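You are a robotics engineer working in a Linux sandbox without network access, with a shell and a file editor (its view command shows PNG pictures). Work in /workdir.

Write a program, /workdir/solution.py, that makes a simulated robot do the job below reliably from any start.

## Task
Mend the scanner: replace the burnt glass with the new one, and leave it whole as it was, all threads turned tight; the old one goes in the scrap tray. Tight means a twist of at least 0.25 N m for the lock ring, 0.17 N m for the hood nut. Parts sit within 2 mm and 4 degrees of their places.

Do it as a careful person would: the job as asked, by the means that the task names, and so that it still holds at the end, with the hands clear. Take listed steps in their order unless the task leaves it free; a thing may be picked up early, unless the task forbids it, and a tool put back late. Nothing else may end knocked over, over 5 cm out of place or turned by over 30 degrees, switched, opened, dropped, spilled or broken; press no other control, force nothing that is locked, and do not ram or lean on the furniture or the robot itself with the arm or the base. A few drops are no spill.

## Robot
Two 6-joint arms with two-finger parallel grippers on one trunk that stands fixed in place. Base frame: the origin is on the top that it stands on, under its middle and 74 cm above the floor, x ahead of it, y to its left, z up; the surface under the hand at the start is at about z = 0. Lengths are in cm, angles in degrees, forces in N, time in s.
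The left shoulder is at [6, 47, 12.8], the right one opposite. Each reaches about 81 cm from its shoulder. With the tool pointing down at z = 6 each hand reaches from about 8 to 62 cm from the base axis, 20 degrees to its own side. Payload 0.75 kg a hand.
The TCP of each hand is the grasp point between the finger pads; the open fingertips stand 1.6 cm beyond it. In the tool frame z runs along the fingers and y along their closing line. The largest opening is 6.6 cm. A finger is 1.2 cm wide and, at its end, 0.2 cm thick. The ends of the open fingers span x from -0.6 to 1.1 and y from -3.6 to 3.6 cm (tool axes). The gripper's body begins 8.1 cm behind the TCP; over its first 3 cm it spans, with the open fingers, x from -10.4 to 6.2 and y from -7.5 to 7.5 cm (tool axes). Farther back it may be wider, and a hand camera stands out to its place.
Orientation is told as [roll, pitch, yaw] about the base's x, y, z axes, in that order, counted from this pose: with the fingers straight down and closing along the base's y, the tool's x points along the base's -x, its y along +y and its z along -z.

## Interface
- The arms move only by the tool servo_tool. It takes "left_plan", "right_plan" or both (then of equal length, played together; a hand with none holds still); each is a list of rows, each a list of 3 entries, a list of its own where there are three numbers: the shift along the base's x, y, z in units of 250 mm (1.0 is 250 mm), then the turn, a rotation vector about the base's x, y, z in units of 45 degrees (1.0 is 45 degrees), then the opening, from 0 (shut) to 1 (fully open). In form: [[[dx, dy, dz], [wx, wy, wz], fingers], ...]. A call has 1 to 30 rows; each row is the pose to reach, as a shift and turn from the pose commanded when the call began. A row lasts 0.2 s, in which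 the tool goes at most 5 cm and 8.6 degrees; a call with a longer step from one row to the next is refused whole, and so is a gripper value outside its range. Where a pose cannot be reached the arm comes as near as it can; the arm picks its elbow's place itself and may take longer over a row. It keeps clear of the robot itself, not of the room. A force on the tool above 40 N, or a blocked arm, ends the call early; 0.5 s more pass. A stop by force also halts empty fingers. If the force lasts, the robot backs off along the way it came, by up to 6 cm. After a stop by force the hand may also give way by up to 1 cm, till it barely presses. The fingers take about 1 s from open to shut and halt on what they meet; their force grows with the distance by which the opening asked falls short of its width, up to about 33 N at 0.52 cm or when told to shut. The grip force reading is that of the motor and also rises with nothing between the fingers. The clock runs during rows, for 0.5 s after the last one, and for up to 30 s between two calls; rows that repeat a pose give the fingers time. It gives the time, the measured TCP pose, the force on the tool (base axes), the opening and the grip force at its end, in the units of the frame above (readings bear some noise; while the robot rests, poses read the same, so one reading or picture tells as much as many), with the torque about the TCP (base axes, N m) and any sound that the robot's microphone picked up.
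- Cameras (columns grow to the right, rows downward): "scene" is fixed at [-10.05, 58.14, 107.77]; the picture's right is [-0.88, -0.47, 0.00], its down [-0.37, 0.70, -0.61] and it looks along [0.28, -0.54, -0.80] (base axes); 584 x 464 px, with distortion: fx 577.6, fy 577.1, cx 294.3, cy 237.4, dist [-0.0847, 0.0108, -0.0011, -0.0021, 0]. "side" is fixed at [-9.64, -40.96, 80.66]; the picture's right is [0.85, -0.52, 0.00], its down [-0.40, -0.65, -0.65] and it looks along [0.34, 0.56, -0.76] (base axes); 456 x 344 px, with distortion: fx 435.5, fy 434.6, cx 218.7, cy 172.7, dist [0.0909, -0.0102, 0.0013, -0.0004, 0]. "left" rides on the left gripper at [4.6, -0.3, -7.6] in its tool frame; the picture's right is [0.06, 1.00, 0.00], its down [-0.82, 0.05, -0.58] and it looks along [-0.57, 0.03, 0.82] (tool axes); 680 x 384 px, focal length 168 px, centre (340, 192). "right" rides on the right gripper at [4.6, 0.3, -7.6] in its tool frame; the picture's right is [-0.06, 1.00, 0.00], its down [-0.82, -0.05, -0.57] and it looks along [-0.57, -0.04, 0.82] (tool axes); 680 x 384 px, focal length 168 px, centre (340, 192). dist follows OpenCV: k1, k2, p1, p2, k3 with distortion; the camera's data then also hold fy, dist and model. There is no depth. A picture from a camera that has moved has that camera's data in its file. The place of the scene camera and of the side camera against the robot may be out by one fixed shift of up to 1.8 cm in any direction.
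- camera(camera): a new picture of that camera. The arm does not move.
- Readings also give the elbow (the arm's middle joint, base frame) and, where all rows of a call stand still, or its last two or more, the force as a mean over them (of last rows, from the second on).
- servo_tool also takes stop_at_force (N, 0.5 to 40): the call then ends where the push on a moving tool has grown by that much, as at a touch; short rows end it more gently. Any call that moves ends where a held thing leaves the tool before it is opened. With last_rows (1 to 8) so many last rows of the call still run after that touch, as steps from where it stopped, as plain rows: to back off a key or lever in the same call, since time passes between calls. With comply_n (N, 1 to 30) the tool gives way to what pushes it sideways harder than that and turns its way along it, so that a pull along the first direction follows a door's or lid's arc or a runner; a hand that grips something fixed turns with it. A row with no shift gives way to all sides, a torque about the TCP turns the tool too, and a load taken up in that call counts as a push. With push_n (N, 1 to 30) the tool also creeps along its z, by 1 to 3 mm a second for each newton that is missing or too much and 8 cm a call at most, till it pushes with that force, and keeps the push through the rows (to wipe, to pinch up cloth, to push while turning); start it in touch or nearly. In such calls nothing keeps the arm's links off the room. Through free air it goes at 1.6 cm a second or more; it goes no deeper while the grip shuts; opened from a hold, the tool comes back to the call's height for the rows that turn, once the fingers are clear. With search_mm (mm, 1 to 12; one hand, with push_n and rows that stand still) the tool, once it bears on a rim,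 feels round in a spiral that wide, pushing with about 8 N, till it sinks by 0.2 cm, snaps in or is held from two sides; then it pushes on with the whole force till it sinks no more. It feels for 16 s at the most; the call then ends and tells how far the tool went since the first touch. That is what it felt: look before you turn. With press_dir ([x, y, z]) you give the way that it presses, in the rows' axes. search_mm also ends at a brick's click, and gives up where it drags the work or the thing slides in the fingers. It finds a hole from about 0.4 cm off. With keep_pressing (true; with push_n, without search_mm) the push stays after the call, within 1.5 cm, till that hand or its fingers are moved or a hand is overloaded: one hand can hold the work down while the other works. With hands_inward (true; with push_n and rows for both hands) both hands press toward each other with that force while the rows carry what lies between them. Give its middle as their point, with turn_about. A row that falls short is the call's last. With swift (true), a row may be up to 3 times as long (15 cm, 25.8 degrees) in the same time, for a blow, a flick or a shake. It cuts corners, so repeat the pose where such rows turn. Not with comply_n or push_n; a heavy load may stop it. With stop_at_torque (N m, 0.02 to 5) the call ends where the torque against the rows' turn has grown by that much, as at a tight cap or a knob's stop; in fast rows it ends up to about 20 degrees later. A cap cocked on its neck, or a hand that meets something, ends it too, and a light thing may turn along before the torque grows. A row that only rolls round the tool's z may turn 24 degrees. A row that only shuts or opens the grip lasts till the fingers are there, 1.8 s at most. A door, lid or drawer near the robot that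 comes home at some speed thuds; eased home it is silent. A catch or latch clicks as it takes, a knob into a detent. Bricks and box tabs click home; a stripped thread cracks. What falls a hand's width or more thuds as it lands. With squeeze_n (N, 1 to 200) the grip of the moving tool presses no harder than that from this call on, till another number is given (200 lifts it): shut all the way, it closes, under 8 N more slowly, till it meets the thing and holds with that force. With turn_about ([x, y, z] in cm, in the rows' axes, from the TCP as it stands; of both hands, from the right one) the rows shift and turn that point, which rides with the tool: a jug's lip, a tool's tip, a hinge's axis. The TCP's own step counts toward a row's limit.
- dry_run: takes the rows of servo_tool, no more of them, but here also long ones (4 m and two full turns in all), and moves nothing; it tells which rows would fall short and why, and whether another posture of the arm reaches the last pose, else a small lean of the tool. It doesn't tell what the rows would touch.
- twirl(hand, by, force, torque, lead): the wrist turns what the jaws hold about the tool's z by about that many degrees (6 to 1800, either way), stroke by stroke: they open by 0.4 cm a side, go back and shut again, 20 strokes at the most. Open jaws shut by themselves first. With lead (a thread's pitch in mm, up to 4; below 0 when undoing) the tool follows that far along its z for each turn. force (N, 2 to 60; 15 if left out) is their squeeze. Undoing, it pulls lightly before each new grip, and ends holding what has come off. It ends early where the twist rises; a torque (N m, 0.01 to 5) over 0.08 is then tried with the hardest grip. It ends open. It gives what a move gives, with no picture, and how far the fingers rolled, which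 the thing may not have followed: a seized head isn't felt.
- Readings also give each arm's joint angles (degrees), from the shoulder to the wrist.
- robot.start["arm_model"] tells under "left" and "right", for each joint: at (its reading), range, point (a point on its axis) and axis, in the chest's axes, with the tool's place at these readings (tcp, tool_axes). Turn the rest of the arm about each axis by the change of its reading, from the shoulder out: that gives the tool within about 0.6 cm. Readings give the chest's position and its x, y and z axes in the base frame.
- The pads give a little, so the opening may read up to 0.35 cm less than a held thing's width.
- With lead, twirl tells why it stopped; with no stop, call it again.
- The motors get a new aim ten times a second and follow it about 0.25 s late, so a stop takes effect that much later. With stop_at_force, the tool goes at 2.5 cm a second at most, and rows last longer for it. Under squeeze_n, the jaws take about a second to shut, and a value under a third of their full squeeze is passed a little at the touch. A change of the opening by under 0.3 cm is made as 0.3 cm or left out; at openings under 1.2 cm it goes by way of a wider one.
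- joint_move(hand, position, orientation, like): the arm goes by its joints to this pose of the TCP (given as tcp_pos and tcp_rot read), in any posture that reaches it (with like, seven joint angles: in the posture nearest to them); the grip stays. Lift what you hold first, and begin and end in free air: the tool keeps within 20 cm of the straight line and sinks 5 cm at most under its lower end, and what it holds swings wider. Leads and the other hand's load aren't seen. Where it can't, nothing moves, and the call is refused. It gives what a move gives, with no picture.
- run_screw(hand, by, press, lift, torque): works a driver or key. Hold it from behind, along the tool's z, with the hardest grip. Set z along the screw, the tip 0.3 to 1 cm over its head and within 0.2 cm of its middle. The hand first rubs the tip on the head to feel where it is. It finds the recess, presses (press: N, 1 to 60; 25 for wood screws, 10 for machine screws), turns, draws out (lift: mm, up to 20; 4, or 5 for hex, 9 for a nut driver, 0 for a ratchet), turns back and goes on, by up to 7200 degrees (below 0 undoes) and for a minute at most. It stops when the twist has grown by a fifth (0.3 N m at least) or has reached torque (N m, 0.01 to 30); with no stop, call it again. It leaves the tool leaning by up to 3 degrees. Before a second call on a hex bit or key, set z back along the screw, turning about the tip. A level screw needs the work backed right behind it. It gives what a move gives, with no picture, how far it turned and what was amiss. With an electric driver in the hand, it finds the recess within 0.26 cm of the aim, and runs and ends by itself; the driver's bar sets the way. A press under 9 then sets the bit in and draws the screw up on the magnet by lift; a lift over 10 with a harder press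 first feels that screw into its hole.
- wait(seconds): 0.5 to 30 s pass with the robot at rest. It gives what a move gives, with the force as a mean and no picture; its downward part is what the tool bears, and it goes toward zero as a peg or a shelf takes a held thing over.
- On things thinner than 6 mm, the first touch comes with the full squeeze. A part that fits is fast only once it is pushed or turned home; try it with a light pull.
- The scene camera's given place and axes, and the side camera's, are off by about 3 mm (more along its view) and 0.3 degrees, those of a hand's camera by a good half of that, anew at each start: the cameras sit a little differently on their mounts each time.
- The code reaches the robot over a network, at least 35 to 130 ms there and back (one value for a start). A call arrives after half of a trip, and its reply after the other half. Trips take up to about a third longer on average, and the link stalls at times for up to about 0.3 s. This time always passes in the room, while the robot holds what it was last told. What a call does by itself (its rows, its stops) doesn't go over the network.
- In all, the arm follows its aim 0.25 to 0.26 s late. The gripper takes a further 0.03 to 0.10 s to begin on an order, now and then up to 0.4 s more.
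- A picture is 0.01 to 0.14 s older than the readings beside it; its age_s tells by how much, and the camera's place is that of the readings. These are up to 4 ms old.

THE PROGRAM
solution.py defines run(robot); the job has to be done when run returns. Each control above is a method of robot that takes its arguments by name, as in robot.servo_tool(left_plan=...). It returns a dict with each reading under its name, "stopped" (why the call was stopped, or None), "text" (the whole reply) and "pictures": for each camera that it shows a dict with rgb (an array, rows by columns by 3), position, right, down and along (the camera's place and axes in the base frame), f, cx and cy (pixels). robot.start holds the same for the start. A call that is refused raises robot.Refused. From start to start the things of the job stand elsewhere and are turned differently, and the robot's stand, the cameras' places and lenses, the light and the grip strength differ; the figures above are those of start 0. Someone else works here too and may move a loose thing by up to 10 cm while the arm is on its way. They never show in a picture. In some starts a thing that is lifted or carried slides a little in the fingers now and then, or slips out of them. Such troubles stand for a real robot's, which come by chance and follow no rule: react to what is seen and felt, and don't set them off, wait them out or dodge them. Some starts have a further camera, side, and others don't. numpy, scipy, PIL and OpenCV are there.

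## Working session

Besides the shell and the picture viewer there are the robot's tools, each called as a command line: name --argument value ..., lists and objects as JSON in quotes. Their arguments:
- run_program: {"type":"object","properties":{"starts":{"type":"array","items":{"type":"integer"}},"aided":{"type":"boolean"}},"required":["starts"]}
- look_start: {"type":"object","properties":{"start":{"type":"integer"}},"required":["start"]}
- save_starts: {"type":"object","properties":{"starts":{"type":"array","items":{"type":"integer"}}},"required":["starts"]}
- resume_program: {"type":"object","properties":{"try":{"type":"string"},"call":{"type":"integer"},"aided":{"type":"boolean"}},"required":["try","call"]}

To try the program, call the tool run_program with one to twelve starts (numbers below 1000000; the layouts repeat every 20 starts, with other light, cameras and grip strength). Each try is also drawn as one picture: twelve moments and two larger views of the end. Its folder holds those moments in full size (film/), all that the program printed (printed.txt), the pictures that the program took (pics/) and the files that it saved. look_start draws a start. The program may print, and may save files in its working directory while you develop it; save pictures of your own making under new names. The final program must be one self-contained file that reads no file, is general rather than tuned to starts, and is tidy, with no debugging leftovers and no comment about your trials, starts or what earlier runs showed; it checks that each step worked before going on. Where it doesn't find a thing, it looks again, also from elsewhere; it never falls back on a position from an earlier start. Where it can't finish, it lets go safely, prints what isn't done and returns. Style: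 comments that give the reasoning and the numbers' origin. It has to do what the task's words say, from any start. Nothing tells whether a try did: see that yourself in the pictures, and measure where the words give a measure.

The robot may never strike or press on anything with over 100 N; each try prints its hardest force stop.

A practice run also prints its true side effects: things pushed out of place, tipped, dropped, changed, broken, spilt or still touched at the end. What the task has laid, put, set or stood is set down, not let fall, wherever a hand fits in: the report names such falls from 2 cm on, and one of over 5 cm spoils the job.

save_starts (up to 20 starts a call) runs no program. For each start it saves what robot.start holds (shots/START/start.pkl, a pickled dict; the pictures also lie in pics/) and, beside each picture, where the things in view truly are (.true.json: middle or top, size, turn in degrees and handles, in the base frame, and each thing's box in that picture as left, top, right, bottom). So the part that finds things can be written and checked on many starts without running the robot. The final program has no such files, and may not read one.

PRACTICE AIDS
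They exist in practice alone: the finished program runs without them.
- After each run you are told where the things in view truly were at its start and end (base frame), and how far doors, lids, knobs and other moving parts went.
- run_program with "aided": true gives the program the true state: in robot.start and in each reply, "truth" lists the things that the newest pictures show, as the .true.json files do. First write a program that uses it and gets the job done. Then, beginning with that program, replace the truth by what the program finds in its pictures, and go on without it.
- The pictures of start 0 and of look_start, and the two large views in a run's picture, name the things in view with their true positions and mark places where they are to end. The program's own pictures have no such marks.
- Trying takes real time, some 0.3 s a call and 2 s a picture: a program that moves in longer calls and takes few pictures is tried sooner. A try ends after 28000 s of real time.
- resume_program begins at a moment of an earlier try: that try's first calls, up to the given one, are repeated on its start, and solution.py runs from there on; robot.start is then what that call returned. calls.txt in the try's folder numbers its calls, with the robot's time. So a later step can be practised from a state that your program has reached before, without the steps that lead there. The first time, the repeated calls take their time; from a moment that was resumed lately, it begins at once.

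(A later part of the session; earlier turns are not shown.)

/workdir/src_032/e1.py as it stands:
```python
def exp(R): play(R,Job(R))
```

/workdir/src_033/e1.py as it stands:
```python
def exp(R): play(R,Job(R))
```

```bash
cd /workdir && sed -n 1,350p src/g_hand.py
```

```text
# ---------------------------------------------------------------------------------------- The hands

PITCH = 0.1                                   # both threads rise by a millimetre a turn
LEANS = (-52.0, 38.0)                         # farther, and the camera or the gripper's back nears the table
PAD = 0.35                                    # the middle of a fingertip, along the tool's x
SQUARE, RIGHTING, LIFTING, PINCHING = range(4)        # ways to take a part; see Hand.grasp


def gripper(opening):
    """Points on the outside of the gripper, in the tool frame: fingers, their rail, the camera and the wrist.

    The fingers' sizes are those of their outline in the pictures, the others those of the data sheet."""
    sections = (0.2, TIP, (-0.2, 1.0)), (1.0, 0.0, (-0.8, 1.2)), (1.9, -2.0, (-1.5, 1.6)), (3.2, -4.0, (-2.2, 2.0))
    fingers = [[x, side * (opening / 2 + thick), z] for side in (-1, 1) for thick, z, span in sections for x in span]
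    rail = [[x, y, z] for x in (-3, 4) for y in (-7.5, -3.5, 0, 3.5, 7.5) for z in (-6, -11)]
    body = [[x, y, z] for x, z in ((6.2, -8), (6.2, -14), (-7, -8), (-10.4, -8), (-12, -14)) for y in (-2.5, 2.5)]
    return np.vstack([fingers, rail, body, circle([0, 0, -21], 5, 8)])


def fingertip_height(tcp, axes):
    return tcp[2] + (FINGER[:2] @ axes[2]).min()


class Rover(Arm):
    """An arm that sees, and finds its way between things."""

    def __init__(self, robot, side, room):
        super().__init__(robot, side, room.survey)
        self.room = room
        self.held = None                      # the part in the fingers,
        self.tip = self.hold = None           # its foot and axes in the tool frame,
        self.taken = None                     # and what they were when it last came to rest there
        self.surveyed = False                 # whether the errors of this arm's joints are known
        self.edges = 0                        # how many edges of the scanner the last picture showed

    # Seeing

    def measure(self, part, view, foot, turned, spread, search, frame=np.eye(3)):
        """Fit a part's pose to a view.

        Against the scanner's edges, a part's outline lies 0.08 cm too far towards the camera's side."""
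        bias = 0.08 * self.pose()[1][:, 0]
        foot, turned, found = part.shape.fit(view, foot + bias, turned, [*spread, 3.0], search, frame)
        return foot - bias, turned, found

    def see(self, margin=0.0):
        """A picture.  It corrects the pose of the load in the fingers, and of the hand over the scanner."""
        view = self.look()
        tcp, axes = self.pose()
        if self.held:
            self.see_load(view, tcp, axes)
            for body in self.held.shape.bodies:
                view.cover(view.hidden, (body @ self.hold.T + self.tip) @ axes.T + tcp)
        self.edges = 0
        if self.surveyed and self.room.over_scanner(tcp, margin):
            self.edges = self.survey.update(view, self, self.room.on_scanner())
        return view

    def see_load(self, view, tcp, axes):
        """Find how the load sits.  The pads fix it but for sliding between them and tipping about their closing line.

        One picture tells depth and tilt poorly, so it is trusted with them only when the load has moved."""
        self.check_width(self.held)
        for moved, spread in ((False, [0.12, 0.05, 0.2, 0.5, 1.5]), (True, [0.5, 0.1, 0.5, 1.0, 8.0])):
            tip, hold = self.taken
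            foot, turned, found = self.measure(self.held, view, tcp + axes @ tip, axes @ hold, spread, 15, axes)
            if found > 0.3:
                self.tip, self.hold = axes.T @ (foot - tcp), axes.T @ turned
                if moved:
                    self.taken = self.tip, self.hold
            if found > 0.6 and length(self.tip - tip) < 0.4:
                return
        if found <= 0.3:
            raise Trouble(f"the {self.held.name} does not show in the fingers")

    def check_width(self, part):
        if not self.spans(part):
            raise Trouble(f"the fingers do not hold the {part.name}")

    def spans(self, part):
        """Whether the opening suits a part.  The pads give by up to 0.35 cm."""
        return -0.5 < self.width - 2 * part.shape.radius < 0.3

    def foot(self):
        """Where the load's foot is."""
        tcp, axes = self.pose()
        return tcp + axes @ self.tip

    # Finding a way

    def outline(self, poses, opening):
        """Points on the gripper and its load at some poses."""
        points = gripper(max(opening, self.width * bool(self.held)))
        if self.held:
            points = np.vstack([points, self.held.shape.points[::5] @ self.hold.T + self.tip])
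        return np.array([points @ axes.T + tcp for tcp, axes in poses])

    def elbow_clear(self, tcp, axes):
        """With the wrist drawn in, the arm leans back towards the wall.  Its elbow stands out by 3 cm."""
        if self.polar(tcp - 20 * axes[:, 2])[1] > 32 or self.room.walls.foot is None:
            return True
        q = self.joints_for(tcp, axes)
        return q is not None and self.room.walls.distance(self.chain.elbow(q)) > 5.5

    def within_reach(self, tcp, axes):
        """A pose, drawn in or out as far as the arm's length and its elbow ask."""
        outward = spin(self.bearing(tcp))[:, 0]
        for _ in range(12):
            if self.polar(tcp)[1] > 35 and not self.reaches(tcp, axes):
                tcp = tcp - outward
            elif not self.elbow_clear(tcp, axes):
                tcp = tcp + outward
            else:
                break
        return tcp, axes

    def strain(self, points):
        """How far points lie outside of the ring, 24 to 48 cm from the shoulder, in which the arm moves well."""
        return np.maximum(np.abs(np.linalg.norm((points - self.chain.shoulder)[:, :2], axis=1) - 36) - 12, 0)

    def near_itself(self, tcp):
        return self.polar(tcp)[1] < 25 or length(tcp[:2]) < 20

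    def permitted(self, poses):
        """Near its own stand and mast, the robot has the last word on where the hand may go."""
        path = [self.joints_for(*pose) for pose in poses[::-1][::1 + len(poses) // 28][::-1]]     # 30 rows at most
        if any(q is None for q in path):
            return False
        return "robot's body" not in self.robot.dry_run(**self.rows(path, [self.opening] * len(path)))["text"]

    def allowed(self, tcp, axes):
        """Whether the robot lets the hand be at a pose, asked by a way that keeps off the mast."""
        if not self.near_itself(tcp):
            return True
        here = self.pose()
        aside = [self.unpolar(self.bearing(at), 28.0, 22.0) for at in (here[0], tcp)]
        stops = [here, (aside[0], here[1]), (aside[1], axes), self.within_reach(tcp + 10 * UP, axes), (tcp, axes)]
        return self.permitted([pose for leg in zip(stops, stops[1:]) for pose in self.line(*leg, 4.0)])

    def route(self, start, end, level, pull):
        """Poses from one to another, rising to a level and bowing towards the shoulder; or None.

        Up there the tool leans little: rolling round with much lean would straighten the wrist."""
        def raised(at, turned):
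            lean = np.clip(lean_for(turned[2]), -15, 15)
            return self.within_reach(np.r_[at[:2], level], facing(yaw_of(turned), lean))

        stops = [raised(*stop) if level > stop[0][2] else stop for stop in (start, end)]
        if pull:
            half = self.line(*stops, 1.0)
            at, turned = half[len(half) // 2]
            stops.insert(1, self.within_reach(self.unpolar(*self.polar(at) * [1, 1 - pull, 1]), turned))
        if any(self.joints_for(*stop) is None for stop in stops):
            return None
        legs = [(a, b) for a, b in zip([start] + stops, stops + [end])
                if length(a[0] - b[0]) + length(a[1] - b[1]) > 1e-6]
        return [start] + [pose for leg in legs for pose in self.line(*leg, 3.0)]

    def travel(self, tcp, axes, opening=None):
        """Go to a pose in free air, by the lowest way that has room.  The highest passes over the leaflet."""
        start, wide, ways = self.pose(), max(self.opening, opening or 0.0), []
        for level, pull in product((0, 8, 12, 16, 20, 30), (0.0, 0.25, -0.2, 0.5)):
            poses = self.route(start, (tcp, axes), level, pull)
            if poses is None:
                continue
            free = self.room.clearance(self.outline(poses, wide))
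            if free.min() < min(0.5, free[0], free[-1]) or not all(self.elbow_clear(*pose) for pose in poses[3::2]):
                continue
            # The ends may lie close to things; from there on the gap has to grow to 2.5 cm,
            # which covers the errors of the fixed cameras and the arm's lag.
            run = np.r_[0, np.cumsum([length(b[0] - a[0]) for a, b in zip(poses, poses[1:])])]
            wanted = np.minimum(2.5, np.minimum(free[0] + 0.3 * run, free[-1] + 0.3 * (run[-1] - run)))
            lack = np.max(wanted - free)
            if lack >= 0.05:
                ways.append((lack + 0.01 * run[-1], poses[1:]))
            elif self.go(poses[1:], opening):
                return
        if not any(self.go(poses, opening) for _, poses in sorted(ways, key=lambda way: way[0])):
            raise Trouble(f"the {self.side} hand finds no free way")

    def go(self, poses, opening):
        """Follow some poses, unless the joints cannot or the robot objects."""
        if poses:
            path = self.path(poses)
            if path is None or any(self.near_itself(tcp) for tcp, _ in poses) and not self.permitted(poses):
                return False
            self.follow(path, opening)
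        return True

    def lookout(self, turn, radius=28.0, height=31.0):
        """A pose in front of the shoulder, turned towards the table's middle; by default above the leaflet."""
        heading = turn if self.side == "right" else -turn
        return self.unpolar(heading, radius, height), facing(heading)

    def rest(self):
        """Get out of the way of the other hand and of the fixed cameras."""
        if length(self.pose()[0] - self.lookout(10)[0]) > 3:
            self.travel(*self.lookout(10))

    def stance(self, options, lift, opening, *but, least=0.5):
        """Of some poses, the one with the most room that the arm reaches, also higher up by `lift`; or None.

        Where there is room enough, little roll and little lean count."""
        if not options:
            return None
        lifted = [(tcp + lift * UP, axes) for tcp, axes in options]
        free = np.minimum(*(self.room.clearance(self.outline(poses, opening), *but) for poses in (options, lifted)))
        merit = [min(gap, 2.5) - abs(self.roll_for(*pose)) / 200 - tilt_of(-pose[1]) / 20
                 for gap, pose in zip(free, options)]
        for k in np.argsort(merit)[::-1]:
            if (free[k] > least and self.reaches(*options[k]) and self.reaches(*lifted[k])
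                    and self.elbow_clear(*lifted[k]) and self.allowed(*options[k])):
                return options[k]
        return None

    def take_bearings(self):
        """Find the errors of this arm's joints from two good pictures of the scanner, taken over its near end."""
        middle, good = self.survey.place([0, 0, 0]), 0
        ends = self.survey.place([[0, -STUD_Y, 0], [0, STUD_Y, 0]])
        end = min(ends, key=lambda end: length(end - self.chain.shoulder))
        stations = (0.7, 18, 45), (0.7, 17, -45), (1.0, 17, 0), (0.5, 19, 70), (0.5, 19, -70), (1.1, 20, 20)
        for share, height, turn in stations:
            pose = self.within_reach(middle + share * (end - middle) + height * UP,
                                     facing(heading_of(middle - end) + turn))
            if not self.allowed(*pose):
                continue
            self.travel(*pose)
            if self.surveyed:
                self.see(margin=10.0)
            else:                             # the edges are too far off to follow, so the whole top is matched first
                view, yaws = self.look(), self.survey.state[2] + np.arange(-12, 13, 2)
                score, foot, axes = match(view, SCANNER_PROBES[1:], yaws, near=middle)
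                self.edges = self.survey.update(view, self, self.room.on_scanner(), (foot, axes)) if score > 0.15 else 0
            self.surveyed |= self.edges >= 3
            good += self.edges >= 3
            if good == 2:
                return
        self.surveyed = False
        raise Trouble(f"the {self.side} camera does not make out the scanner")

    def viewpoints(self, middle):
        """Up to three poses, as close as there is room for, that show a place from 6 cm or more apart."""
        chosen = []
        for height, back in ((6, 6), (9, 7), (8, 0), (13, 8), (13, 0), (18, 10)):
            options = [(middle + facing(yaw) @ [back, 0, -height], facing(yaw)) for yaw in range(0, 360, 30)]
            while len(chosen) < 3:
                options = [(tcp, axes) for tcp, axes in options
                           if all(length(tcp - at + (axes - turned) @ self.mount[0]) > 6 for at, turned in chosen)]
                pose = self.stance(options, 0.0, FULL_OPEN, least=2.0)
                if pose is None:
                    break
                chosen.append(pose)
        return sorted(chosen, key=lambda pose: self.roll_for(*pose))


class Hand(Rover):
    """An arm that takes, puts and screws parts."""

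    # Taking

    def headings(self, part, foot, turned):
        """The headings at which the fingers may close on a part."""
        if 12 < tilt_of(turned) < 168:        # across its axis
            return heading_of(turned[:, 2]) + np.array([0, 180])
        if part.grasp:
            return [yaw_of(turned) + part.grasp[0]]
        if self.room.on_seat(part, foot):     # along a diagonal, from the outside, the camera sees the most edges
            return [self.survey.state[2] + yaw for yaw in (-135, -45, 45, 135) if yaw * part.seat[1] <= 0]
        return range(0, 360, 15)

    @staticmethod
    def bite(part, foot, turned, yaw, lean):
        """The pose that has a part's waist between the fingertips, and those clear of what it lies on."""
        axes, shape = facing(yaw, lean), part.shape
        waist = foot + shape.waist * turned[:, 2]
        if abs(lean) <= 10 and tilt_of(turned) < 12:      # a thread has to lie on the wrist's axis
            return waist - axes @ [0 if part.tight else PAD, 0, part.grip - shape.waist], axes
        across = (shape.points @ turned.T + foot - waist) @ axes[:, 1]
        tcp = waist - axes @ [PAD, -(across.min() + across.max()) / 2, TIP - 0.6]
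        return tcp + max(foot[2] + shape.bottom(turned) + 0.15 - fingertip_height(tcp, axes), 0) * UP, axes

    def grasp(self, part, foot, turned, way=SQUARE):
        """The best pose to take a part that is at a pose, or None.

        A SQUARE grip can put it on its seat.  A RIGHTING one leans towards its top, so that leaning
        back turns it up by as much as a right angle.  A LIFTING one can carry it elsewhere.
        A PINCHING one comes from any side that the opening allows, and is good for sliding it only."""
        options, yaws, opening = [], self.headings(part, foot, turned), part.opening
        if way == PINCHING:
            opening, points = part.wide, part.shape.points @ turned.T
            yaws = [yaw for yaw in range(0, 360, 15) if np.ptp(points @ spin(yaw)[:, 1]) < opening - 0.6]
        for yaw in yaws:
            along = lean_for(facing(yaw).T @ turned[:, 2])
            if way == SQUARE and tilt_of(turned) < 12:
                # Leaning makes the arm longer, which the tall hood may need.
                leans = [part.grasp[1]] if part.grasp else [0, -10, 10] if part.shape is HOOD else [0]
            elif way == RIGHTING and tilt_of(turned) >= 12:
                leans = LEANS if tilt_of(turned) >= 168 else [np.clip(-along, *LEANS)]
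            else:
                leans = [0, -15, 15, -30, 30, -45] if way in (LIFTING, PINCHING) else []
            options += [self.bite(part, foot, turned, yaw, lean) for lean in leans]
        if way == PINCHING:                   # the edge of the pads will do
            options = [(tcp + spin(yaw_of(axes)) @ [off, 0, 0], axes)
                       for off in (0, -0.5, 0.5) for tcp, axes in options]
        return self.stance(options, self.lift_for(part, foot), opening, part, *self.room.bed(part, foot),
                           least=0.5 if way in (SQUARE, RIGHTING) else 0.15)

    def lift_for(self, part, foot):
        """How far a part has to go straight up: to a centimetre over what it sits in, or well off the table."""
        return max(part.gates[0] + 1.0 - foot[2], 2.0) if self.room.on_seat(part, foot) else 2.3

    def behold(self, part, view, spread, search):
        """Correct a loose part's pose from a view."""
        upright = tilt_of(part.axes) < 3
        tilt = 0.5 if upright and part.foot[2] < 1 else 2.0
        foot, turned, found = self.measure(part, view, part.foot, part.axes, [spread, spread, 0.2, tilt, tilt], search)
        if found < (0.55 if upright else 0.4):            # the pose of a lying part is known less well
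            part.lost = part.dropped = True
            raise Trouble(f"the {part.name} is not where it was")
        part.foot, part.axes = foot, turned

    def approach(self, part, pose, opening):
        """Bring the open fingers round a part, to a pose that is corrected by what the camera sees."""
        (tcp, axes), waist, turned = pose, part.waist(), part.axes
        clear = part.top() - fingertip_height(tcp, axes)  # this much higher, the fingertips are level with its top

        def corrected():
            self.room.things()
            turn = spin(rotvec(part.axes @ turned.T)[2])
            return part.waist() + turn @ (pose[0] - waist), turn @ pose[1]

        self.travel(tcp + (clear + (1.5 if self.room.over_scanner(part.foot) else 3.5)) * UP, axes, opening)
        view = self.see()
        if part.mounted:
            self.room.things()
            if part.shape.shift_in(view, part.foot, part.axes, 8)[1] < 0.25:
                part.mounted, part.lost, part.dropped = False, True, True
                raise Trouble(f"the {part.name} does not show on the scanner")
        else:
            self.behold(part, view, 2.0, 45)
            if length(corrected()[0] - tcp) > 2.0:        # the room round the fingers has to be judged anew
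                raise Trouble(f"the {part.name} stands elsewhere than expected")
            tcp, axes = corrected()
            self.move(tcp + (clear + 0.8) * UP, axes, speed=1.5)
            self.settle(tcp + (clear + 0.8) * UP, axes, within=0.15)
            self.behold(part, self.see(), 0.5, 12)
        tcp, axes = corrected()
        self.move(tcp, axes, speed=1.0)
```

```bash
cd /workdir && sed -n 351,690p src/g_hand.py
```

```text
        self.settle(tcp, axes, height=0.15)

    def pick(self, part, pose):
        """Take a part, undoing its thread if it is on one, and lift it clear."""
        self.approach(part, pose, part.opening)
        if part.tight and self.room.on_thread(part):
            self.unscrew(part)
        else:
            self.grip(0.0, squeeze_n=part.squeeze)
        self.check_width(part)
        tcp, axes = self.pose()
        if part.shape is HOOD and part.mounted:           # it has to go back the way it came
            part.grasp = yaw_of(pose[1]) - yaw_of(part.axes), round(lean_for(pose[1][2]))
        # The pads centre the part and turn its axis across their closing line.
        hold = axes.T @ part.axes
        waist = axes.T @ (part.waist() - tcp)
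        hold = aligning(hold[:, 2], hold[:, 2] * [1, 0, 1]) @ hold
        self.tip, self.hold = self.taken = waist * [1, 0, 1] - part.shape.waist * hold[:, 2], hold
        lift, self.held, part.mounted, part.foot = self.lift_for(part, part.foot), part, False, None
        self.move(tcp + lift * UP, axes, speed=0.8, free=False)
        self.see()

    def drag(self, part, pose):
        """Pinch a part that lies in a tight spot, and slide it 5 cm into the open."""
        self.approach(part, pose, part.wide)
        tcp, axes = self.pose()
        shifts = circle([0, 0, 0.3], 5.0, 12)
        ends = part.middle() + shifts
        cost = self.strain(ends) - np.minimum(self.room.clearance(ends[:, None], part), 8)
        for shift in shifts[np.argsort(cost)][:5]:
            if self.stance([(tcp + shift, axes)], 3.0, part.wide, part, least=0.15):
                self.grip(0.0, squeeze_n=part.squeeze)
                self.move(tcp + shift, axes, speed=1.0)
                part.foot = part.foot + shift
                break
        self.withdraw(part, part.wide)

    def square(self):
        """Whether the load can go on its seat as it is held.  A thread must not wobble as the wrist rolls."""
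        if self.held.tight:
            return length(self.tip[:2]) < 0.25 and abs(lean_for(self.hold[:, 2])) < 3.5
        return abs(lean_for(self.hold[:, 2])) < 15

    # Carrying

    def carry(self, foot, turns, lift, *but, least=0.5):
        """The best of some tool axes, and the TCP, to hold the load with its foot at a place; or None."""
        options = [(foot - axes @ self.tip, axes) for axes in turns]
        return self.stance(options, lift, self.held.opening, *but, least=least)

    def ferry(self, tcp, axes):
        """Carry the load to a pose.  It goes down or up beside the scanner, and is low while it travels and turns."""
        ends = sorted([self.pose(), (tcp, axes)], key=lambda pose: pose[0][2])
        (low, _), (high, turned) = ends
        if self.room.over_scanner(high, 1.0) and not self.room.over_scanner(low, 1.0):
            height = 2.3 - (turned @ self.tip)[2] - self.held.shape.bottom(turned @ self.hold)
            spots = np.vstack([circle([*high[:2], height], radius) for radius in range(7, 18, 2)])
            # The high stretch counts threefold, since a part is safer near the table.
            cost = 3 * np.linalg.norm((spots - high)[:, :2], axis=1) + np.linalg.norm((spots - low)[:, :2], axis=1)
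            direct = 3 * length((high - low)[:2]) + 0.1 * abs(self.roll_for(*ends[0]) - self.roll_for(*ends[1]))
            free = self.room.clearance(self.outline([(spot, turned) for spot in spots], self.opening))
            for k in np.argsort(cost):
                if cost[k] > direct - 3:
                    break
                if free[k] > 2.5 and self.stance([(spots[k], turned)], high[2] - height, self.opening):
                    self.travel(spots[k], turned)
                    break
        self.travel(tcp, axes)

    # Putting

    def let_go(self):
        """Open, rise clear of the part, and look at it."""
        part, turned = self.held, self.pose()[1] @ self.hold
        part.foot, part.axes, self.held = self.foot(), turned, None
        part.dropped = tilt_of(turned) > 15   # laid on its side, it may roll
        if not part.dropped:
            part.axes = aligning(turned[:, 2], UP) @ turned
        self.withdraw(part)
        if not part.dropped:
            self.behold(part, self.see(), 0.4, 12)

    def withdraw(self, part, opening=None):
        """Open, and rise until the fingertips are well over a part."""
        self.grip(opening or part.opening)
        tcp, axes = self.pose()
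        self.room.things()
        self.move(tcp + (part.top() - fingertip_height(tcp, axes) + 1.2) * UP, axes, speed=1.0)

    def laying(self, yaws=range(0, 360, 15)):
        """Tool axes that set the load down upright or, if that takes too much lean, on its side or head.

        A part rocks onto its face by itself from 8 degrees off."""
        upright = lean_for(self.hold[:, 2])
        leans = upright - np.sign(upright) * np.array([0, 90, 180])
        lean = next(np.clip(lean, *LEANS) for lean in leans if LEANS[0] - 8 < lean < LEANS[1] + 8)
        return [facing(yaw, lean) for yaw in yaws]

    def set_down(self, spot, yaw):
        """Lower the load until it rests on a spot, whose height is known to a centimetre, and let go."""
        axes = self.laying([yaw])[0]
        foot = spot - self.held.shape.bottom(axes @ self.hold) * UP
        self.move(foot + 0.9 * UP - axes @ self.tip, axes, speed=1.5)
        if not self.lower(foot - 1.2 * UP, axes, self.tip) or self.foot()[2] > foot[2] + 0.8:
            raise Trouble(f"the {self.held.name} does not come to rest")
        self.let_go()

    def berth(self, spot, taker, least):
        """A pose that has the load on a spot, turned so that a hand can take it further; or None."""
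        part, turns = self.held, self.laying()
        foot = spot - part.shape.bottom(turns[0] @ self.hold) * UP
        way = RIGHTING if tilt_of(turns[0] @ self.hold) > 45 else SQUARE
        while pose := self.carry(foot, turns, 4.0, least=least):
            if taker.grasp(part, foot, pose[1] @ self.hold, way):
                break
            turns = [axes for axes in turns if abs(wrap(yaw_of(axes) - yaw_of(pose[1]))) > 50]
        return pose

    def park(self, partner=None):
        """Set the load down on the nearest free spot of the table from which a hand can take it further."""
        part, taker = self.held, partner or self
        spots = self.room.free_places(part)
        # A short way is best, but within 20 cm of the robot's mast it is cramped, and behind it there is no way.
        strain = np.array([self.strain(spots), taker.strain(spots)])
        cost = (np.linalg.norm(spots - self.foot(), axis=1) + 2 * strain.sum(0)
                + 2 * np.maximum(20 - np.linalg.norm(spots, axis=1), 0))
        spots = spots[[k for k in np.argsort(cost) if strain[:, k].max() < 10 and spots[k, 0] > -1]]
        gaps = self.room.clearance(spots[:, None] + UP) - part.shape.girth
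        for least in (3.5, 2.5, 1.5):
            for spot in spots[gaps > least]:
                if pose := self.berth(spot, taker, least):
                    self.ferry(pose[0] + 2.3 * UP, pose[1])
                    self.see()
                    self.set_down(spot, yaw_of(pose[1]))
                    return
        raise Trouble(f"there is no room for the {part.name}")

    def discard(self):
        """Lay the load on the middle of the tray's floor, 0.4 above the table, once the tray is seen under it."""
        tray = self.room.tray
        for _ in range(4):
            pose = self.carry(tray.foot + 0.4 * UP, self.laying(), 5.0, tray)
            if pose is None:
                raise Trouble(f"the {self.side} hand cannot get at the tray")
            self.ferry(pose[0] + 5.0 * UP, pose[1])
            score, foot, axes = self.room.spot(tray, self.see())
            tray.lost = score < 0.35          # the fingers and their load hide up to half of it
            if tray.lost:
                break
            moved, tray.foot, tray.axes = length(foot - tray.foot), foot, axes
            if moved < 1.2:
                self.set_down(foot + 0.4 * UP, yaw_of(pose[1]))
                return
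        raise Trouble("the tray is not where it was")

    def insert(self):
        """Put the load on its seat, start its thread if it has one, and keep the fingers on it."""
        part, seat = self.held, self.survey.place(self.held.seat)

        def axes_at(yaw):
            if part.shape is HOOD:            # its ears have to meet the studs
                return self.survey.axes @ self.hold.T
            return facing(yaw, 0.0 if part.tight else lean_for(self.hold[:, 2]))

        lift = part.gates[0] + 1.2 - part.seat[2]
        pose = self.carry(seat, [axes_at(yaw) for yaw in self.headings(part, seat, self.survey.axes)], lift,
                          *self.room.bed(part, seat))
        if pose is None:
            raise Trouble(f"the {self.side} hand cannot bring the {part.name} to its seat")
        yaw = yaw_of(pose[1])
        self.ferry(pose[0] + lift * UP, pose[1])
        self.see()
        self.settle(self.survey.place(part.seat) + lift * UP, axes_at(yaw), self.tip, within=0.15, height=0.4)
        # A picture is taken just over each gate.  Only a thread needs a push, to start.
        heights = [gate + 0.45 for gate in part.gates] + [part.seat[2] - (0.8 if part.tight else 0.1)]
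        # The fits have about 0.1 cm of play.  After two landings on a rim, the aim goes a little to the sides.
        for aside in [np.zeros(3)] * 2 + [*circle([0, 0, 0], 0.09, 3), *-circle([0, 0, 0], 0.15, 3)]:
            if not self.square():
                raise Trouble(f"the {part.name} sits askew in the fingers")
            for height in heights:
                if self.foot()[2] > height + 0.15:
                    rests = self.lower(self.survey.place([*part.seat[:2], height]) + aside, axes_at(yaw), self.tip)
                    self.see()
                    if rests:
                        break
            home = self.foot()[2] < part.seat[2] + 0.3 and tilt_of(self.pose()[1] @ self.hold) < 6
            if home and (not part.tight or self.start_thread()):
                return
            self.move(self.pose()[0] + 0.9 * UP, axes_at(yaw), speed=0.8, free=False)
        raise Trouble(f"the {part.name} does not go onto its seat")

    def leave_seated(self):
        """Let go of a part on its seat, and see that it sits.  One picture tells its distance only roughly."""
        part = self.held
        self.let_go()
        off = part.foot - self.survey.place(part.seat)
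        ray = part.foot - self.camera(self.survey.errors(self.side))[0]
        along = off @ ray / length(ray)
        if length(off - along * ray / length(ray)) > 0.17 or abs(along) > 0.4 or tilt_of(part.axes) > 6:
            part.dropped = True
            raise Trouble(f"the {part.name} does not sit right")
        part.mounted = True

    # Threads

    def regrip(self, part, roll):
        """Let go of a part on its thread, roll back, and take it again with the wrist on its axis."""
        if self.opening != part.opening:
            self.grip(part.opening)
        self.stroke(roll - self.roll)
        self.settle(self.survey.place(part.place) + part.grip * UP, facing(yaw_of(self.pose()[1])),
                    within=0.08, height=0.2)
        self.grip(0.0, squeeze_n=part.squeeze)
        self.check_width(part)

    def turn(self, part, angle, **options):
        """Turn a part along its thread.  Tells whether a stop ended that."""
        roll = self.roll
        stopped = self.stroke(angle, PITCH * angle / 360, **options)
        part.place[2] = np.clip(part.place[2] + PITCH * (self.roll - roll) / 360, part.tight, part.seat[2])
        return stopped

    def comes_off(self):
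        """Try the part with a light pull, of about 10 N.  A free one rises by more than half of the command."""
        height = self.pose()[0][2]
        self.follow([self.q + self.rise(0.4)], free=False)
        return self.pose()[0][2] > height + 0.17

    def unscrew(self, part):
        """Undo a part stroke by stroke, and end holding it."""
        for _ in range(14):                   # twice what the longer thread takes
            self.regrip(part, -self.ROLL)
            self.turn(part, 2 * self.ROLL)
            if self.comes_off():
                part.foot, part.axes = self.pose()[0] - part.grip * UP, np.eye(3)
                return
        raise Trouble(f"the {part.name} does not come off")

    def start_thread(self):
        """Turn the load, which is pressed on its seat.  Tells whether the thread now holds it."""
        part = self.held
        part.place[2] = part.seat[2]
        self.turn(part, -self.ROLL - self.roll, pace=15.0)
        if not self.comes_off():
            part.mounted, self.held = True, None
        return part.mounted

    def twist(self, part):
        """The torque about a part's axis."""
        return self.torque[2] + np.cross(self.pose()[0] - self.survey.place(part.place), self.force)[2] / 100

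    def nip_up(self, part):
        """Turn a snug part on in small steps.  Tells whether it got tight.

        The wrist's own friction adds up to 0.1 N m to the readings, and they scatter by 0.03.  Two of them
        have to pass the twist asked for by a good margin; ten will do without, where the fingers slip."""
        twists = []
        while len(twists) < 20 and self.roll > -self.ROLL - 5:
            self.turn(part, -4.0)
            twists.append(self.twist(part) - 0.1)
            for count, margin in ((2, 1.4), (10, 1.0)):
                if len(twists) >= count and np.mean(twists[-count:]) > margin * part.twist:
                    return True
        return False

    def tighten(self, part):
        """Run a part down its thread and turn it tight.  Each stroke leaves 30 degrees of the roll for that."""
        for _ in range(14):
            self.regrip(part, self.ROLL)
            # The stop acts a quarter second late, so the last turn is slow.
            pace = 5.0 if part.place[2] - part.tight < 1.2 * PITCH else 14.0
            if tight := self.turn(part, 30 - 2 * self.ROLL, pace=pace, stop_at_torque=0.1) and self.nip_up(part):
                break
        self.withdraw(part)
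        if not tight or part.place[2] - part.tight > 1.5 * PITCH:
            part.mounted = False              # it will be taken off and put on afresh
            raise Trouble(f"the {part.name} " + ("jams before its thread's end" if tight else "does not get tight"))

    # After a mishap

    def examine(self, part):
        """Tell how a fallen part lies, from pictures taken close by from several sides."""
        views = []
        for pose in self.viewpoints(part.middle()):
            self.travel(*pose, FULL_OPEN)
            views.append(self.room.without(self.see(), self.room.doubles(part)))
        score, foot, axes = part.shape.identify(views, part.middle())
        if score < 0.3:
            part.lost = True
            part.decoys.append(part.foot)
            raise Trouble(f"what looked like the {part.name} is something else")
        middle, floor = foot + axes @ part.shape.centre, self.room.floor(foot)
        if part.shape in (GLASS, BURNT) and tilt_of(axes) > 90:      # a glass is the same either way up
            axes = axes @ rot([0, 180, 0])
        if axes[:, 1] @ part.axes[:, 1] < 0:                         # of two headings that look alike, keep the nearer
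            axes = axes @ spin(180)
        # What is within 15 degrees of upright and half a centimetre of the floor stands on it.
        flat = aligning(axes[:, 2], np.sign(axes[2, 2]) * UP) @ axes
        lowest = middle[2] - (flat @ part.shape.centre)[2] + part.shape.bottom(flat)
        if abs(axes[2, 2]) > 0.96 and lowest < floor + 0.5:
            axes = flat
        foot = middle - axes @ part.shape.centre
        if foot[2] + part.shape.bottom(axes) < floor + 0.5:
            foot[2] = floor - part.shape.bottom(axes)
        part.foot, part.axes, part.dropped, part.decoys = foot, axes, False, []

    def abandon(self):
        """Set the load down right where it is."""
        if part := self.held:
            self.lower(self.foot() * [1, 1, 0] - 3 * UP, self.pose()[1], self.tip)
            self.let_go()
            part.dropped = True

    def recover(self):
        """Get empty and clear, setting down what is still held."""
        part = self.held
        if part:
            self.note(self.robot.wait(seconds=1.0))       # emptied fingers take a second to shut
        tcp, axes = self.pose()
        if part and self.spans(part):
            foot = self.foot()
            at_thread = part.tight and self.room.on_seat(part, foot) and foot[2] < part.gates[-1] + 0.3
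            if not at_thread or self.comes_off():
                if foot[2] < 2 or self.room.over_scanner(foot) and foot[2] < part.gates[0] + 0.8:
                    self.move(tcp + self.lift_for(part, foot) * UP, axes, speed=0.8, free=False)
                self.park()
                return
            part.mounted, self.held = True, None          # its thread holds it
        elif part:                                        # it has slipped out, and will be looked for below
            part.foot, part.axes, self.held = self.foot(), axes @ self.hold, None
            part.lost = part.dropped = True
            if not self.room.over_scanner(part.foot):
                part.foot[2] = 0.0
        if self.opening < 1:
            self.grip(min(self.width + 1.5, FULL_OPEN))
        if tcp[2] < 16:                                   # up there the fingertips clear the hood
            self.move(tcp + min(4.0, 16 - tcp[2]) * UP, axes, speed=1.0)
```

```bash
cd /workdir && cat src/h_job.py
```

```text
# ---------------------------------------------------------------------------------------- The job

class Job:
    """The steps of the leaflet, each tried again when it does not work out."""

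    TRIES = 8

    def __init__(self, robot):
        self.robot, self.survey = robot, Survey()
        self.room = Room(robot, self.survey)
        self.hands = [Hand(robot, side, self.room) for side in ("left", "right")]
        # Heights are the scanner's own.  Each grip keeps the fingertips just above what the part
        # sits in, and each opening leaves 0.7 cm or more on either side.  Metal gets the
        # full squeeze (200 sets no limit), glass less, and the rubber seal the least, to stay round.
        self.nuts = [Part("hood nut", NUT, (0, y, 7.2), [7.5], grip=3.3, opening=3.8, squeeze=200,
                          tight=6.6, twist=0.17) for y in (STUD_Y, -STUD_Y)]
        self.hood = Part("hood", HOOD, (0, 0, 6.2), [9.6, 7.5], grip=6.9, opening=6.0, squeeze=200)
        self.ring = Part("lock ring", RING, (0, 0, 7.4), [9.3, 7.8], grip=2.8, opening=FULL_OPEN, squeeze=200,
                         tight=7.1, twist=0.25)
        self.seal = Part("seal ring", SEAL, (0, 0, 8.3), [8.8], grip=1.85, opening=5.6, squeeze=10)
        self.burnt = Part("burnt glass", BURNT, (0, 0, 7.3), [7.8], grip=2.3, opening=5.2, squeeze=15)
        self.new = Part("new glass", GLASS, (0, 0, 7.3), [7.8], grip=2.3, opening=5.2, squeeze=15, mounted=False)
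        self.room.parts = [*self.nuts, self.hood, self.ring, self.seal, self.burnt, self.new]

    # Looking about

    def nearest(self, point):
        """Both hands, the nearer one first; the left one if that makes no odds."""
        return sorted(self.hands, key=lambda hand: length(hand.chain.shoulder - point) - (hand.side == "left"))

    def views(self, near=None):
        """Pictures from ever more places: above the last known one, the fixed cameras, then all round."""
        if near is not None:
            hand = self.nearest(near)[0]
            above = np.r_[near[:2] + 0.15 * (hand.chain.shoulder - near)[:2], 18.0]
            options = [(above, facing(hand.bearing(near) + turn)) for turn in range(-90, 91, 30)]
            if pose := hand.stance(options, 0.0, FULL_OPEN, least=2.0):
                self.use(hand).travel(*pose, FULL_OPEN)
                yield hand.see()
        self.stand_clear()
        yield from self.room.fixed_views()
        # The hands go lower than the leaflet's top only once its place is known.
        stations = (45, 30, 31), (75, 30, 31), (10, 28, 31), (60, 38, 22), (30, 30, 20), (90, 30, 20)
        for (turn, radius, height), hand in product(stations, self.hands):
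            pose = hand.lookout(turn, radius, height)
            if height > 30 or not self.room.leaflet.lost and hand.stance([pose], 0.0, FULL_OPEN, least=3.0):
                self.use(hand).travel(*pose)
                yield hand.see()

    def find(self, *things):
        """Look for those of some things that are lost, until each has matched well."""
        best = {thing: (0.0,) for thing in things if thing.lost}
        if not best:
            return
        for view in self.views(next(iter(best)).foot):
            self.room.note_table(view)
            for thing in [thing for thing in best if thing.lost]:
                found = self.room.spot(thing, view)
                best[thing] = max(best[thing], found, key=lambda found: found[0])
                if found[0] > thing.sure:
                    self.room.accept(thing, *found[1:])
            if not any(thing.lost for thing in best):
                return
        # What is partly hidden in all views matches less well.
        for thing in [thing for thing in best if thing.lost]:
            if best[thing][0] < 0.7 * thing.sure:
                raise Trouble(f"the {thing.name} is nowhere to be seen")
            self.room.accept(thing, *best[thing][1:])

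    def locate(self, part):
        """Make sure that a part's place is known and, after a fall, how it lies."""
        self.find(part)
        if part.dropped:
            hand = next((hand for hand in self.nearest(part.foot) if len(hand.viewpoints(part.middle())) > 1), None)
            if hand is None:
                part.lost = True
                part.decoys.append(part.foot)
                raise Trouble(f"neither hand can get a close look at the {part.name}")
            self.ready(hand).examine(part)
        self.room.things()

    # Sharing the work

    def use(self, hand):
        """Clear the way for a hand."""
        for other in self.hands:
            if other is not hand:
                other.rest()
        return hand

    def ready(self, hand):
        """Clear the way for a hand, and see that it knows where it is."""
        if not self.use(hand).surveyed:
            hand.take_bearings()
        return hand

    def choose(self, part, hands, ways):
        """The first of some hands that can take a part in the first of some ways, and its pose for that."""
        for way, hand in product(ways, hands):
            if hand.grasp(part, part.foot, part.axes, way):
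                self.ready(hand)
                self.room.things()            # taking bearings has refined the scanner's place
                if pose := hand.grasp(part, part.foot, part.axes, way):
                    return hand, pose
        return None, None

    def take(self, part):
        """Pick a part up anyhow, and tell the hand.  One that no grip fits is slid into the open, for another try."""
        hand, pose = self.choose(part, self.nearest(part.foot), (SQUARE, RIGHTING, LIFTING))
        if hand:
            hand.pick(part, pose)
            return hand
        part.dropped = not part.mounted       # it will be looked at afresh
        if not self.room.bed(part, part.foot):
            hand, pose = self.choose(part, self.nearest(part.foot), [PINCHING])
            if hand:
                hand.drag(part, pose)
        raise Trouble(f"the {part.name} is hard to get at")

    def fetch(self, part, goal, ways=(SQUARE,)):
        """Pick a part up with a hand that can bring it to a goal.

        Where that cannot be done at once, it is first turned up, or passed on by way of the table."""
        takers = [hand for hand in self.nearest(goal[0]) if hand.grasp(part, *goal)]
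        if not takers:
            raise Trouble(f"neither hand can bring the {part.name} to its place")
        for _ in range(5):                    # turning it up from its head takes two
            self.locate(part)
            hand, pose = self.choose(part, takers, ways)
            if hand:
                hand.pick(part, pose)
                return hand
            self.take(part).park(takers[0])
        raise Trouble(f"the {part.name} cannot be taken as it lies")

    # The steps.  Each can be begun again from wherever it broke off.

    def prepare(self):
        """Find the things, and where the table is free."""
        room = self.room
        for hand in self.hands:
            hand.look()
            if hand.pose()[0][2] < 30:        # back from the leaflet, and above it
                bearing, radius, _ = hand.polar(hand.pose()[0])
                hand.move(*hand.lookout(abs(bearing), min(radius, 32.0)))
        self.find(room.scanner, room.leaflet, room.tray, self.new)
        self.stand_clear()
        for view in room.fixed_views():
            room.note_table(view)

    def take_off(self, part):
        """Take a part off the scanner and set it down on the table."""
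        self.locate(part)
        if self.room.over_scanner(part.foot, part.shape.radius + 1.0):
            self.take(part).park()
            self.locate(part)

    def discard(self, part):
        """Lay a part in the tray, and see that it lies there."""
        tray = self.room.tray
        self.find(tray)
        self.locate(part)
        if not self.room.in_tray(part.middle()):
            self.fetch(part, (tray.foot + 0.4 * UP, np.eye(3)), (SQUARE, RIGHTING)).discard()
            self.locate(part)
        if not self.room.in_tray(part.middle()):
            raise Trouble(f"the {part.name} is not in the tray")

    def put_on(self, part):
        """Put a part on its seat, and turn it tight if it has a thread."""
        if part.mounted:                      # its thread has taken, but is not tight yet
            hand, pose = self.choose(part, self.nearest(part.foot), [SQUARE])
            if hand is None:
                raise Trouble(f"neither hand can get at the {part.name}")
            hand.approach(part, pose, part.opening)
        else:
            hand = self.fetch(part, (self.survey.place(part.seat), self.survey.axes))
            hand.insert()
        if part.tight:
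            hand.tighten(part)
        else:
            hand.leave_seated()

    def review(self, part):
        """Look into the tray once more, since someone else works here too."""
        view = next(self.views(part.foot))
        if part.shape.shift_in(view, part.foot, part.axes, 20)[1] < 0.4:
            part.lost = part.dropped = self.room.tray.lost = True
        self.discard(part)

    def stand_clear(self):
        for hand in self.hands:
            hand.rest()

    def steps(self):
        """Each step in words, its method and its part."""
        outer = [*self.nuts, self.hood, self.ring, self.seal]
        return ([("find the scanner, the tray and the new glass", self.prepare)]
                + [(f"take off the {part.name}", self.take_off, part) for part in outer]
                + [("put the burnt glass in the tray", self.discard, self.burnt)]
                + [(f"put on the {part.name}", self.put_on, part) for part in [self.new, *outer[::-1]]]
                + [("see that the burnt glass is still in the tray", self.review, self.burnt),
                   ("take the hands away", self.stand_clear)])

    # Trying again

    def works(self, step, *parts):
        """Whether a step goes through.  A fit that does not converge shows as a ValueError or a cv2.error."""
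        try:
            step(*parts)
        except (Trouble, self.robot.Refused, ValueError, cv2.error) as trouble:
            print(f"Setback: {trouble}")
            return False
        return True

    def recover(self):
        """Get both hands empty and clear, setting down what they hold.  Tells whether they are empty."""
        for hand in self.hands:
            for step in [hand.recover] * 4 + [hand.abandon]:
                if self.works(step):
                    break
        return not any(hand.held for hand in self.hands)

    def attempt(self, step, *parts):
        """Whether a step can be done, in a few tries."""
        for _ in range(self.TRIES):
            if self.works(step, *parts):
                return True
            if not self.recover():
                break
        return False


def run(robot):
    job = Job(robot)
    steps = job.steps()
    while steps and job.attempt(*steps[0][1:]):
        steps.pop(0)
    if steps:
        job.works(job.stand_clear)
        print("Not done: " + "; ".join(step[0] for step in steps))
    else:
        print("The scanner is mended.")
```

```bash
cd /workdir && ./build.sh e1.py && wc solution.py && cat src/dev.py | head -140
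```

```text
  2241  14184 117191 solution.py


import pickle, time, traceback
np.set_printoptions(suppress=True,linewidth=250,precision=2)
NAMES={'hood':'air hood'}
class Rec:
    """development recorder"""
    def __init__(s,robot):
        s._r=robot;s.start=robot.start;s.Refused=robot.Refused;s.n=0;s.log=[];s.truth=robot.start.get('truth');s.f=open('log.txt','w');s.t=robot.start.get('t',0);s.t0=time.time();s.depth=0
    def say(s,*a):
        print(s.n,' '*s.depth,*[np.round(x,2) if isinstance(x,(np.ndarray,float)) else x for x in a],file=s.f,flush=True)
    def __getattr__(s,name):
        if name.startswith('__'): raise AttributeError(name)
        def f(**k):
            r=getattr(s._r,name)(**k);s.n+=1
            if name=='camera': s.truth=r.get('truth')
            if 't' in r: s.t=r['t']
            ex=[l for l in r['text'].split('\n') if not l.startswith(('left','right','chest','t:','taken','every row'))]
            if ex or 'short' in r['text']: s.say('!!',name,ex or r['text'])
            s.log.append((name,k,{a:b for a,b in r.items() if a not in('text','pictures','truth')}))
            return r
        return f
    def tr(s,part,near):
        c=[t for t in s.truth or [] if 'centre' in t and t['name']==NAMES.get(part.name,part.name)]
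        if not c: return ''
        t=min(c,key=lambda t:length(np.array(t['centre'])-near));return f"TRUE {np.array(t['centre'])} tilt {t['tilt']} yaw {t['yaw']}"
def keep(R,a,v,tag,**k):
    cv2.imwrite(f'p{R.n:04d}_{tag}.png',v.rgb[...,::-1].astype(np.uint8))
    pickle.dump(dict(hand=a.side,q=a.q,mount=a.mount,width=a.width,state=a.survey.state,cov=a.survey.cov,position=v.position,axes=v.axes,truth=R.truth,chain=a.chain.__dict__,**k),open(f'p{R.n:04d}_{tag}.pkl','wb'))
def hook(cls,name,before=None,after=None):
    f=getattr(cls,name)
    def g(s,*a,**k):
        R=s.robot
        if before: before(R,s,*a,**k)
        R.depth+=1
        try: r=f(s,*a,**k)
        finally: R.depth-=1
        if after: after(R,s,r,*a,**k)
        return r
    setattr(cls,name,g)
def brief(a):
    p,ax=a.pose();return f"{a.side[0]} {p} {Rotation.from_matrix(ax@DOWN).as_euler('xyz',degrees=True).round(1)} F {a.force} T {a.torque[2]} w {a.width}"
def rel(a,p):
    return (p-a.survey.place([0,0,0]))@a.survey.axes
def seen(R,a,r,*_,**k):
    if a.held:
        p,A=a.pose();mid=a.foot()+A@a.hold[:,2]*a.held.shape.height/2
        R.say('see',a.edges,'tip',a.tip,'hold',rotvec(a.hold@spin(-yaw_of(a.hold@DOWN.T@DOWN))@DOWN) if 0 else a.hold[:2,2]*57.3,'mid',mid,'rel',rel(a,mid),R.tr(a.held,mid))
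    else: R.say('see',a.edges,brief(a),a.survey.state[:3],a.survey.offsets(a.side))
    keep(R,a,r,(a.held.name.replace(' ','') if a.held else 'see'),held=a.held and (a.held.name,a.tip,a.hold))
def checkpoint(R,job,k):
    rs=[job,job.room,*job.hands]
    for o in rs: o.robot=None
    class P(pickle.Pickler):
        def persistent_id(s,o): return next((n for n in('NUT','GLASS','BURNT','SEAL','RING','HOOD') if o is globals()[n]),None)
    def flat(o): return o
    with open(f'ck{R.n+R.base:04d}_{k}.pkl','wb') as f:
        import copyreg
        P(f).dump(dict(survey=job.survey.__dict__,green=job.room.green,things=[{a:b for a,b in t.__dict__.items() if a in('foot','axes','lost','mounted','place','grasp','dropped','decoys')} for t in (job.room.scanner,job.room.tray,job.room.leaflet,*job.room.parts)],
            hands=[{a:(job.room.parts.index(b) if a=='held' and b else b) for a,b in h.__dict__.items() if a not in('robot','room','survey','chain')} for h in job.hands],chains=[h.chain.__dict__ for h in job.hands],start={a:b for a,b in R.start0.items() if a!='truth'} if k==0 else None))
    for o in rs: o.robot=R
def restore(R,f):
    import glob,os
    d=pickle.load(open(f,'rb'));live=R.start;R.start=R.start0=pickle.load(open(glob.glob(os.path.dirname(f)+'/ck*_0.pkl')[0],'rb'))['start'];job=Job(R);job.survey.__dict__.update(d['survey']);job.room.green=d['green']
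    for t,s in zip((job.room.scanner,job.room.tray,job.room.leaflet,*job.room.parts),d['things']): t.__dict__.update(s)
    if isinstance(job.hood.grasp,np.ndarray): job.hood.grasp=(yaw_of(job.hood.grasp),round(lean_for(job.hood.grasp[2])))
    for h,s in zip(job.hands,d['hands']):
        h.__dict__.update(s)
        if h.held is not None: h.held=job.room.parts[h.held]
    return job
def hooks():
    tag=lambda n:(lambda R,s,*a,**k:R.say(n,getattr(s,'side','')[:1],*[getattr(x,'name',x) for x in a if not isinstance(x,(Hand,tuple))],f't={R.t} real={time.time()-R.t0:.0f}'))
    for n in('pick','park','discard','insert','take_bearings','tighten','start_thread','recover','set_down','examine','drag'): hook(Hand,n,tag(n))
    hook(Hand,'see',after=seen)
    def rec(R,job):
        if R.start.get('truth'):
            time.sleep(1.5);R.camera(camera='scene');v=R.camera(camera='scene')['pictures']['scene'];cv2.imwrite(f'p{R.n:04d}_scene.png',v['rgb'][...,::-1])
            R.say('TRUTH',[(t['name'],t['centre'],t['tilt']) for t in R.truth if 'centre' in t])
    hook(Job,'recover',rec)
    hook(Hand,'behold',after=lambda R,a,r,p,*_:R.say('behold',p.foot,round(tilt_of(p.axes),1),round(yaw_of(p.axes),1),'rel',rel(a,p.foot),R.tr(p,p.foot)))
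    hook(Hand,'examine',after=lambda R,a,r,p,*_:R.say('examined',p.foot+p.axes[:,2]*p.shape.height/2,p.axes[:,2],round(tilt_of(p.axes),1),round(yaw_of(p.axes),1),R.tr(p,p.foot)))
    hook(Hand,'travel',after=lambda R,a,r,*_:R.say('travel',brief(a)))
    hook(Hand,'grip',after=lambda R,a,r,o,**k:R.say('grip',o,brief(a)))
    hook(Hand,'turn',after=lambda R,a,r,p,ang,**k:R.say('turn',round(ang),r,'roll',a.roll,'tw',a.twist(p),brief(a)))
    hook(Hand,'comes_off',after=lambda R,a,r:R.say('pull',r,brief(a)))
    hook(Hand,'lower',after=lambda R,a,r,*_:R.say('lower',r,a.foot(),'rel',rel(a,a.foot()),a.force))
    def sett(R,a,r,p,ax,tip=np.zeros(3),**k):
        t,A=a.pose();e=t+A@tip-p
        if length(e[:2])>.12 or abs(e[2])>.26: R.say('settle off',e)
    hook(Hand,'settle',after=sett)
    def sagw(R,a,r,*_,**k):
        if np.abs(a.sag).max()>3: R.say('SAG',a.side,a.sag,'q',a.q)
    hook(Hand,'follow',after=sagw)
    def spot(R,room,r,t,v):
        R.say('spot',t.name,round(r[0],2),r[1],round(yaw_of(r[2])),R.tr(t,r[1]))
    hook(Room,'spot',after=spot)
    w=Job.works
    def works(job,step,*a):
        def f(*a):
            try: step(*a)
            except (ValueError,cv2.error): job.robot.say(traceback.format_exc());raise
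        return w(job,f,*a)
    Job.works=works
    sh=Shape.shift_in
    def sh2(s,*a):
        r=sh(s,*a)
        if a[-1] in(8,20): REC.say('   shift_in',r[0],round(r[1],2))
        return r
    Shape.shift_in=sh2
    fit=Shape.fit
    def fit2(s,*a,**k):
        r=fit(s,*a,**k)
        if r[2]<.6 and not getattr(REC,'quiet',0): REC.say('   weak fit',round(r[2],2))
        return r
    Shape.fit=fit2
    if hasattr(Shape,'identify'):
        idf=Shape.identify
        def id2(s,*a):
            REC.quiet=1;t=time.time();r=idf(s,*a);REC.quiet=0;REC.say('   identify',round(r[0],2),round(time.time()-t,1));return r
        Shape.identify=id2
def play(R,job,first=0,last=99):
    steps=job.steps()[first:last]
    for k,s in enumerate(steps,first):
        if k==0 or R.log and R.log[-1][0]!='dry_run': checkpoint(R,job,k)
        R.say('=====',k,s[0],f't={R.t} real={time.time()-R.t0:.0f}')
        if not job.attempt(*s[1:]):
            print('STOPPED',s[0]);job.works(job.stand_clear);return
    R.say('DONE',f't={R.t} real={time.time()-R.t0:.0f}')
def run(robot):
    global REC,print
    R=REC=Rec(robot);R.base=0;R.start0=R.start;hooks();import builtins
    def print(*a,**k):
        builtins.print(*a,**k)
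        if 'file' not in k: R.say('PRINT',*a)
    try: exp(R)
    finally: pickle.dump(R.log,open('log.pkl','wb'))
```

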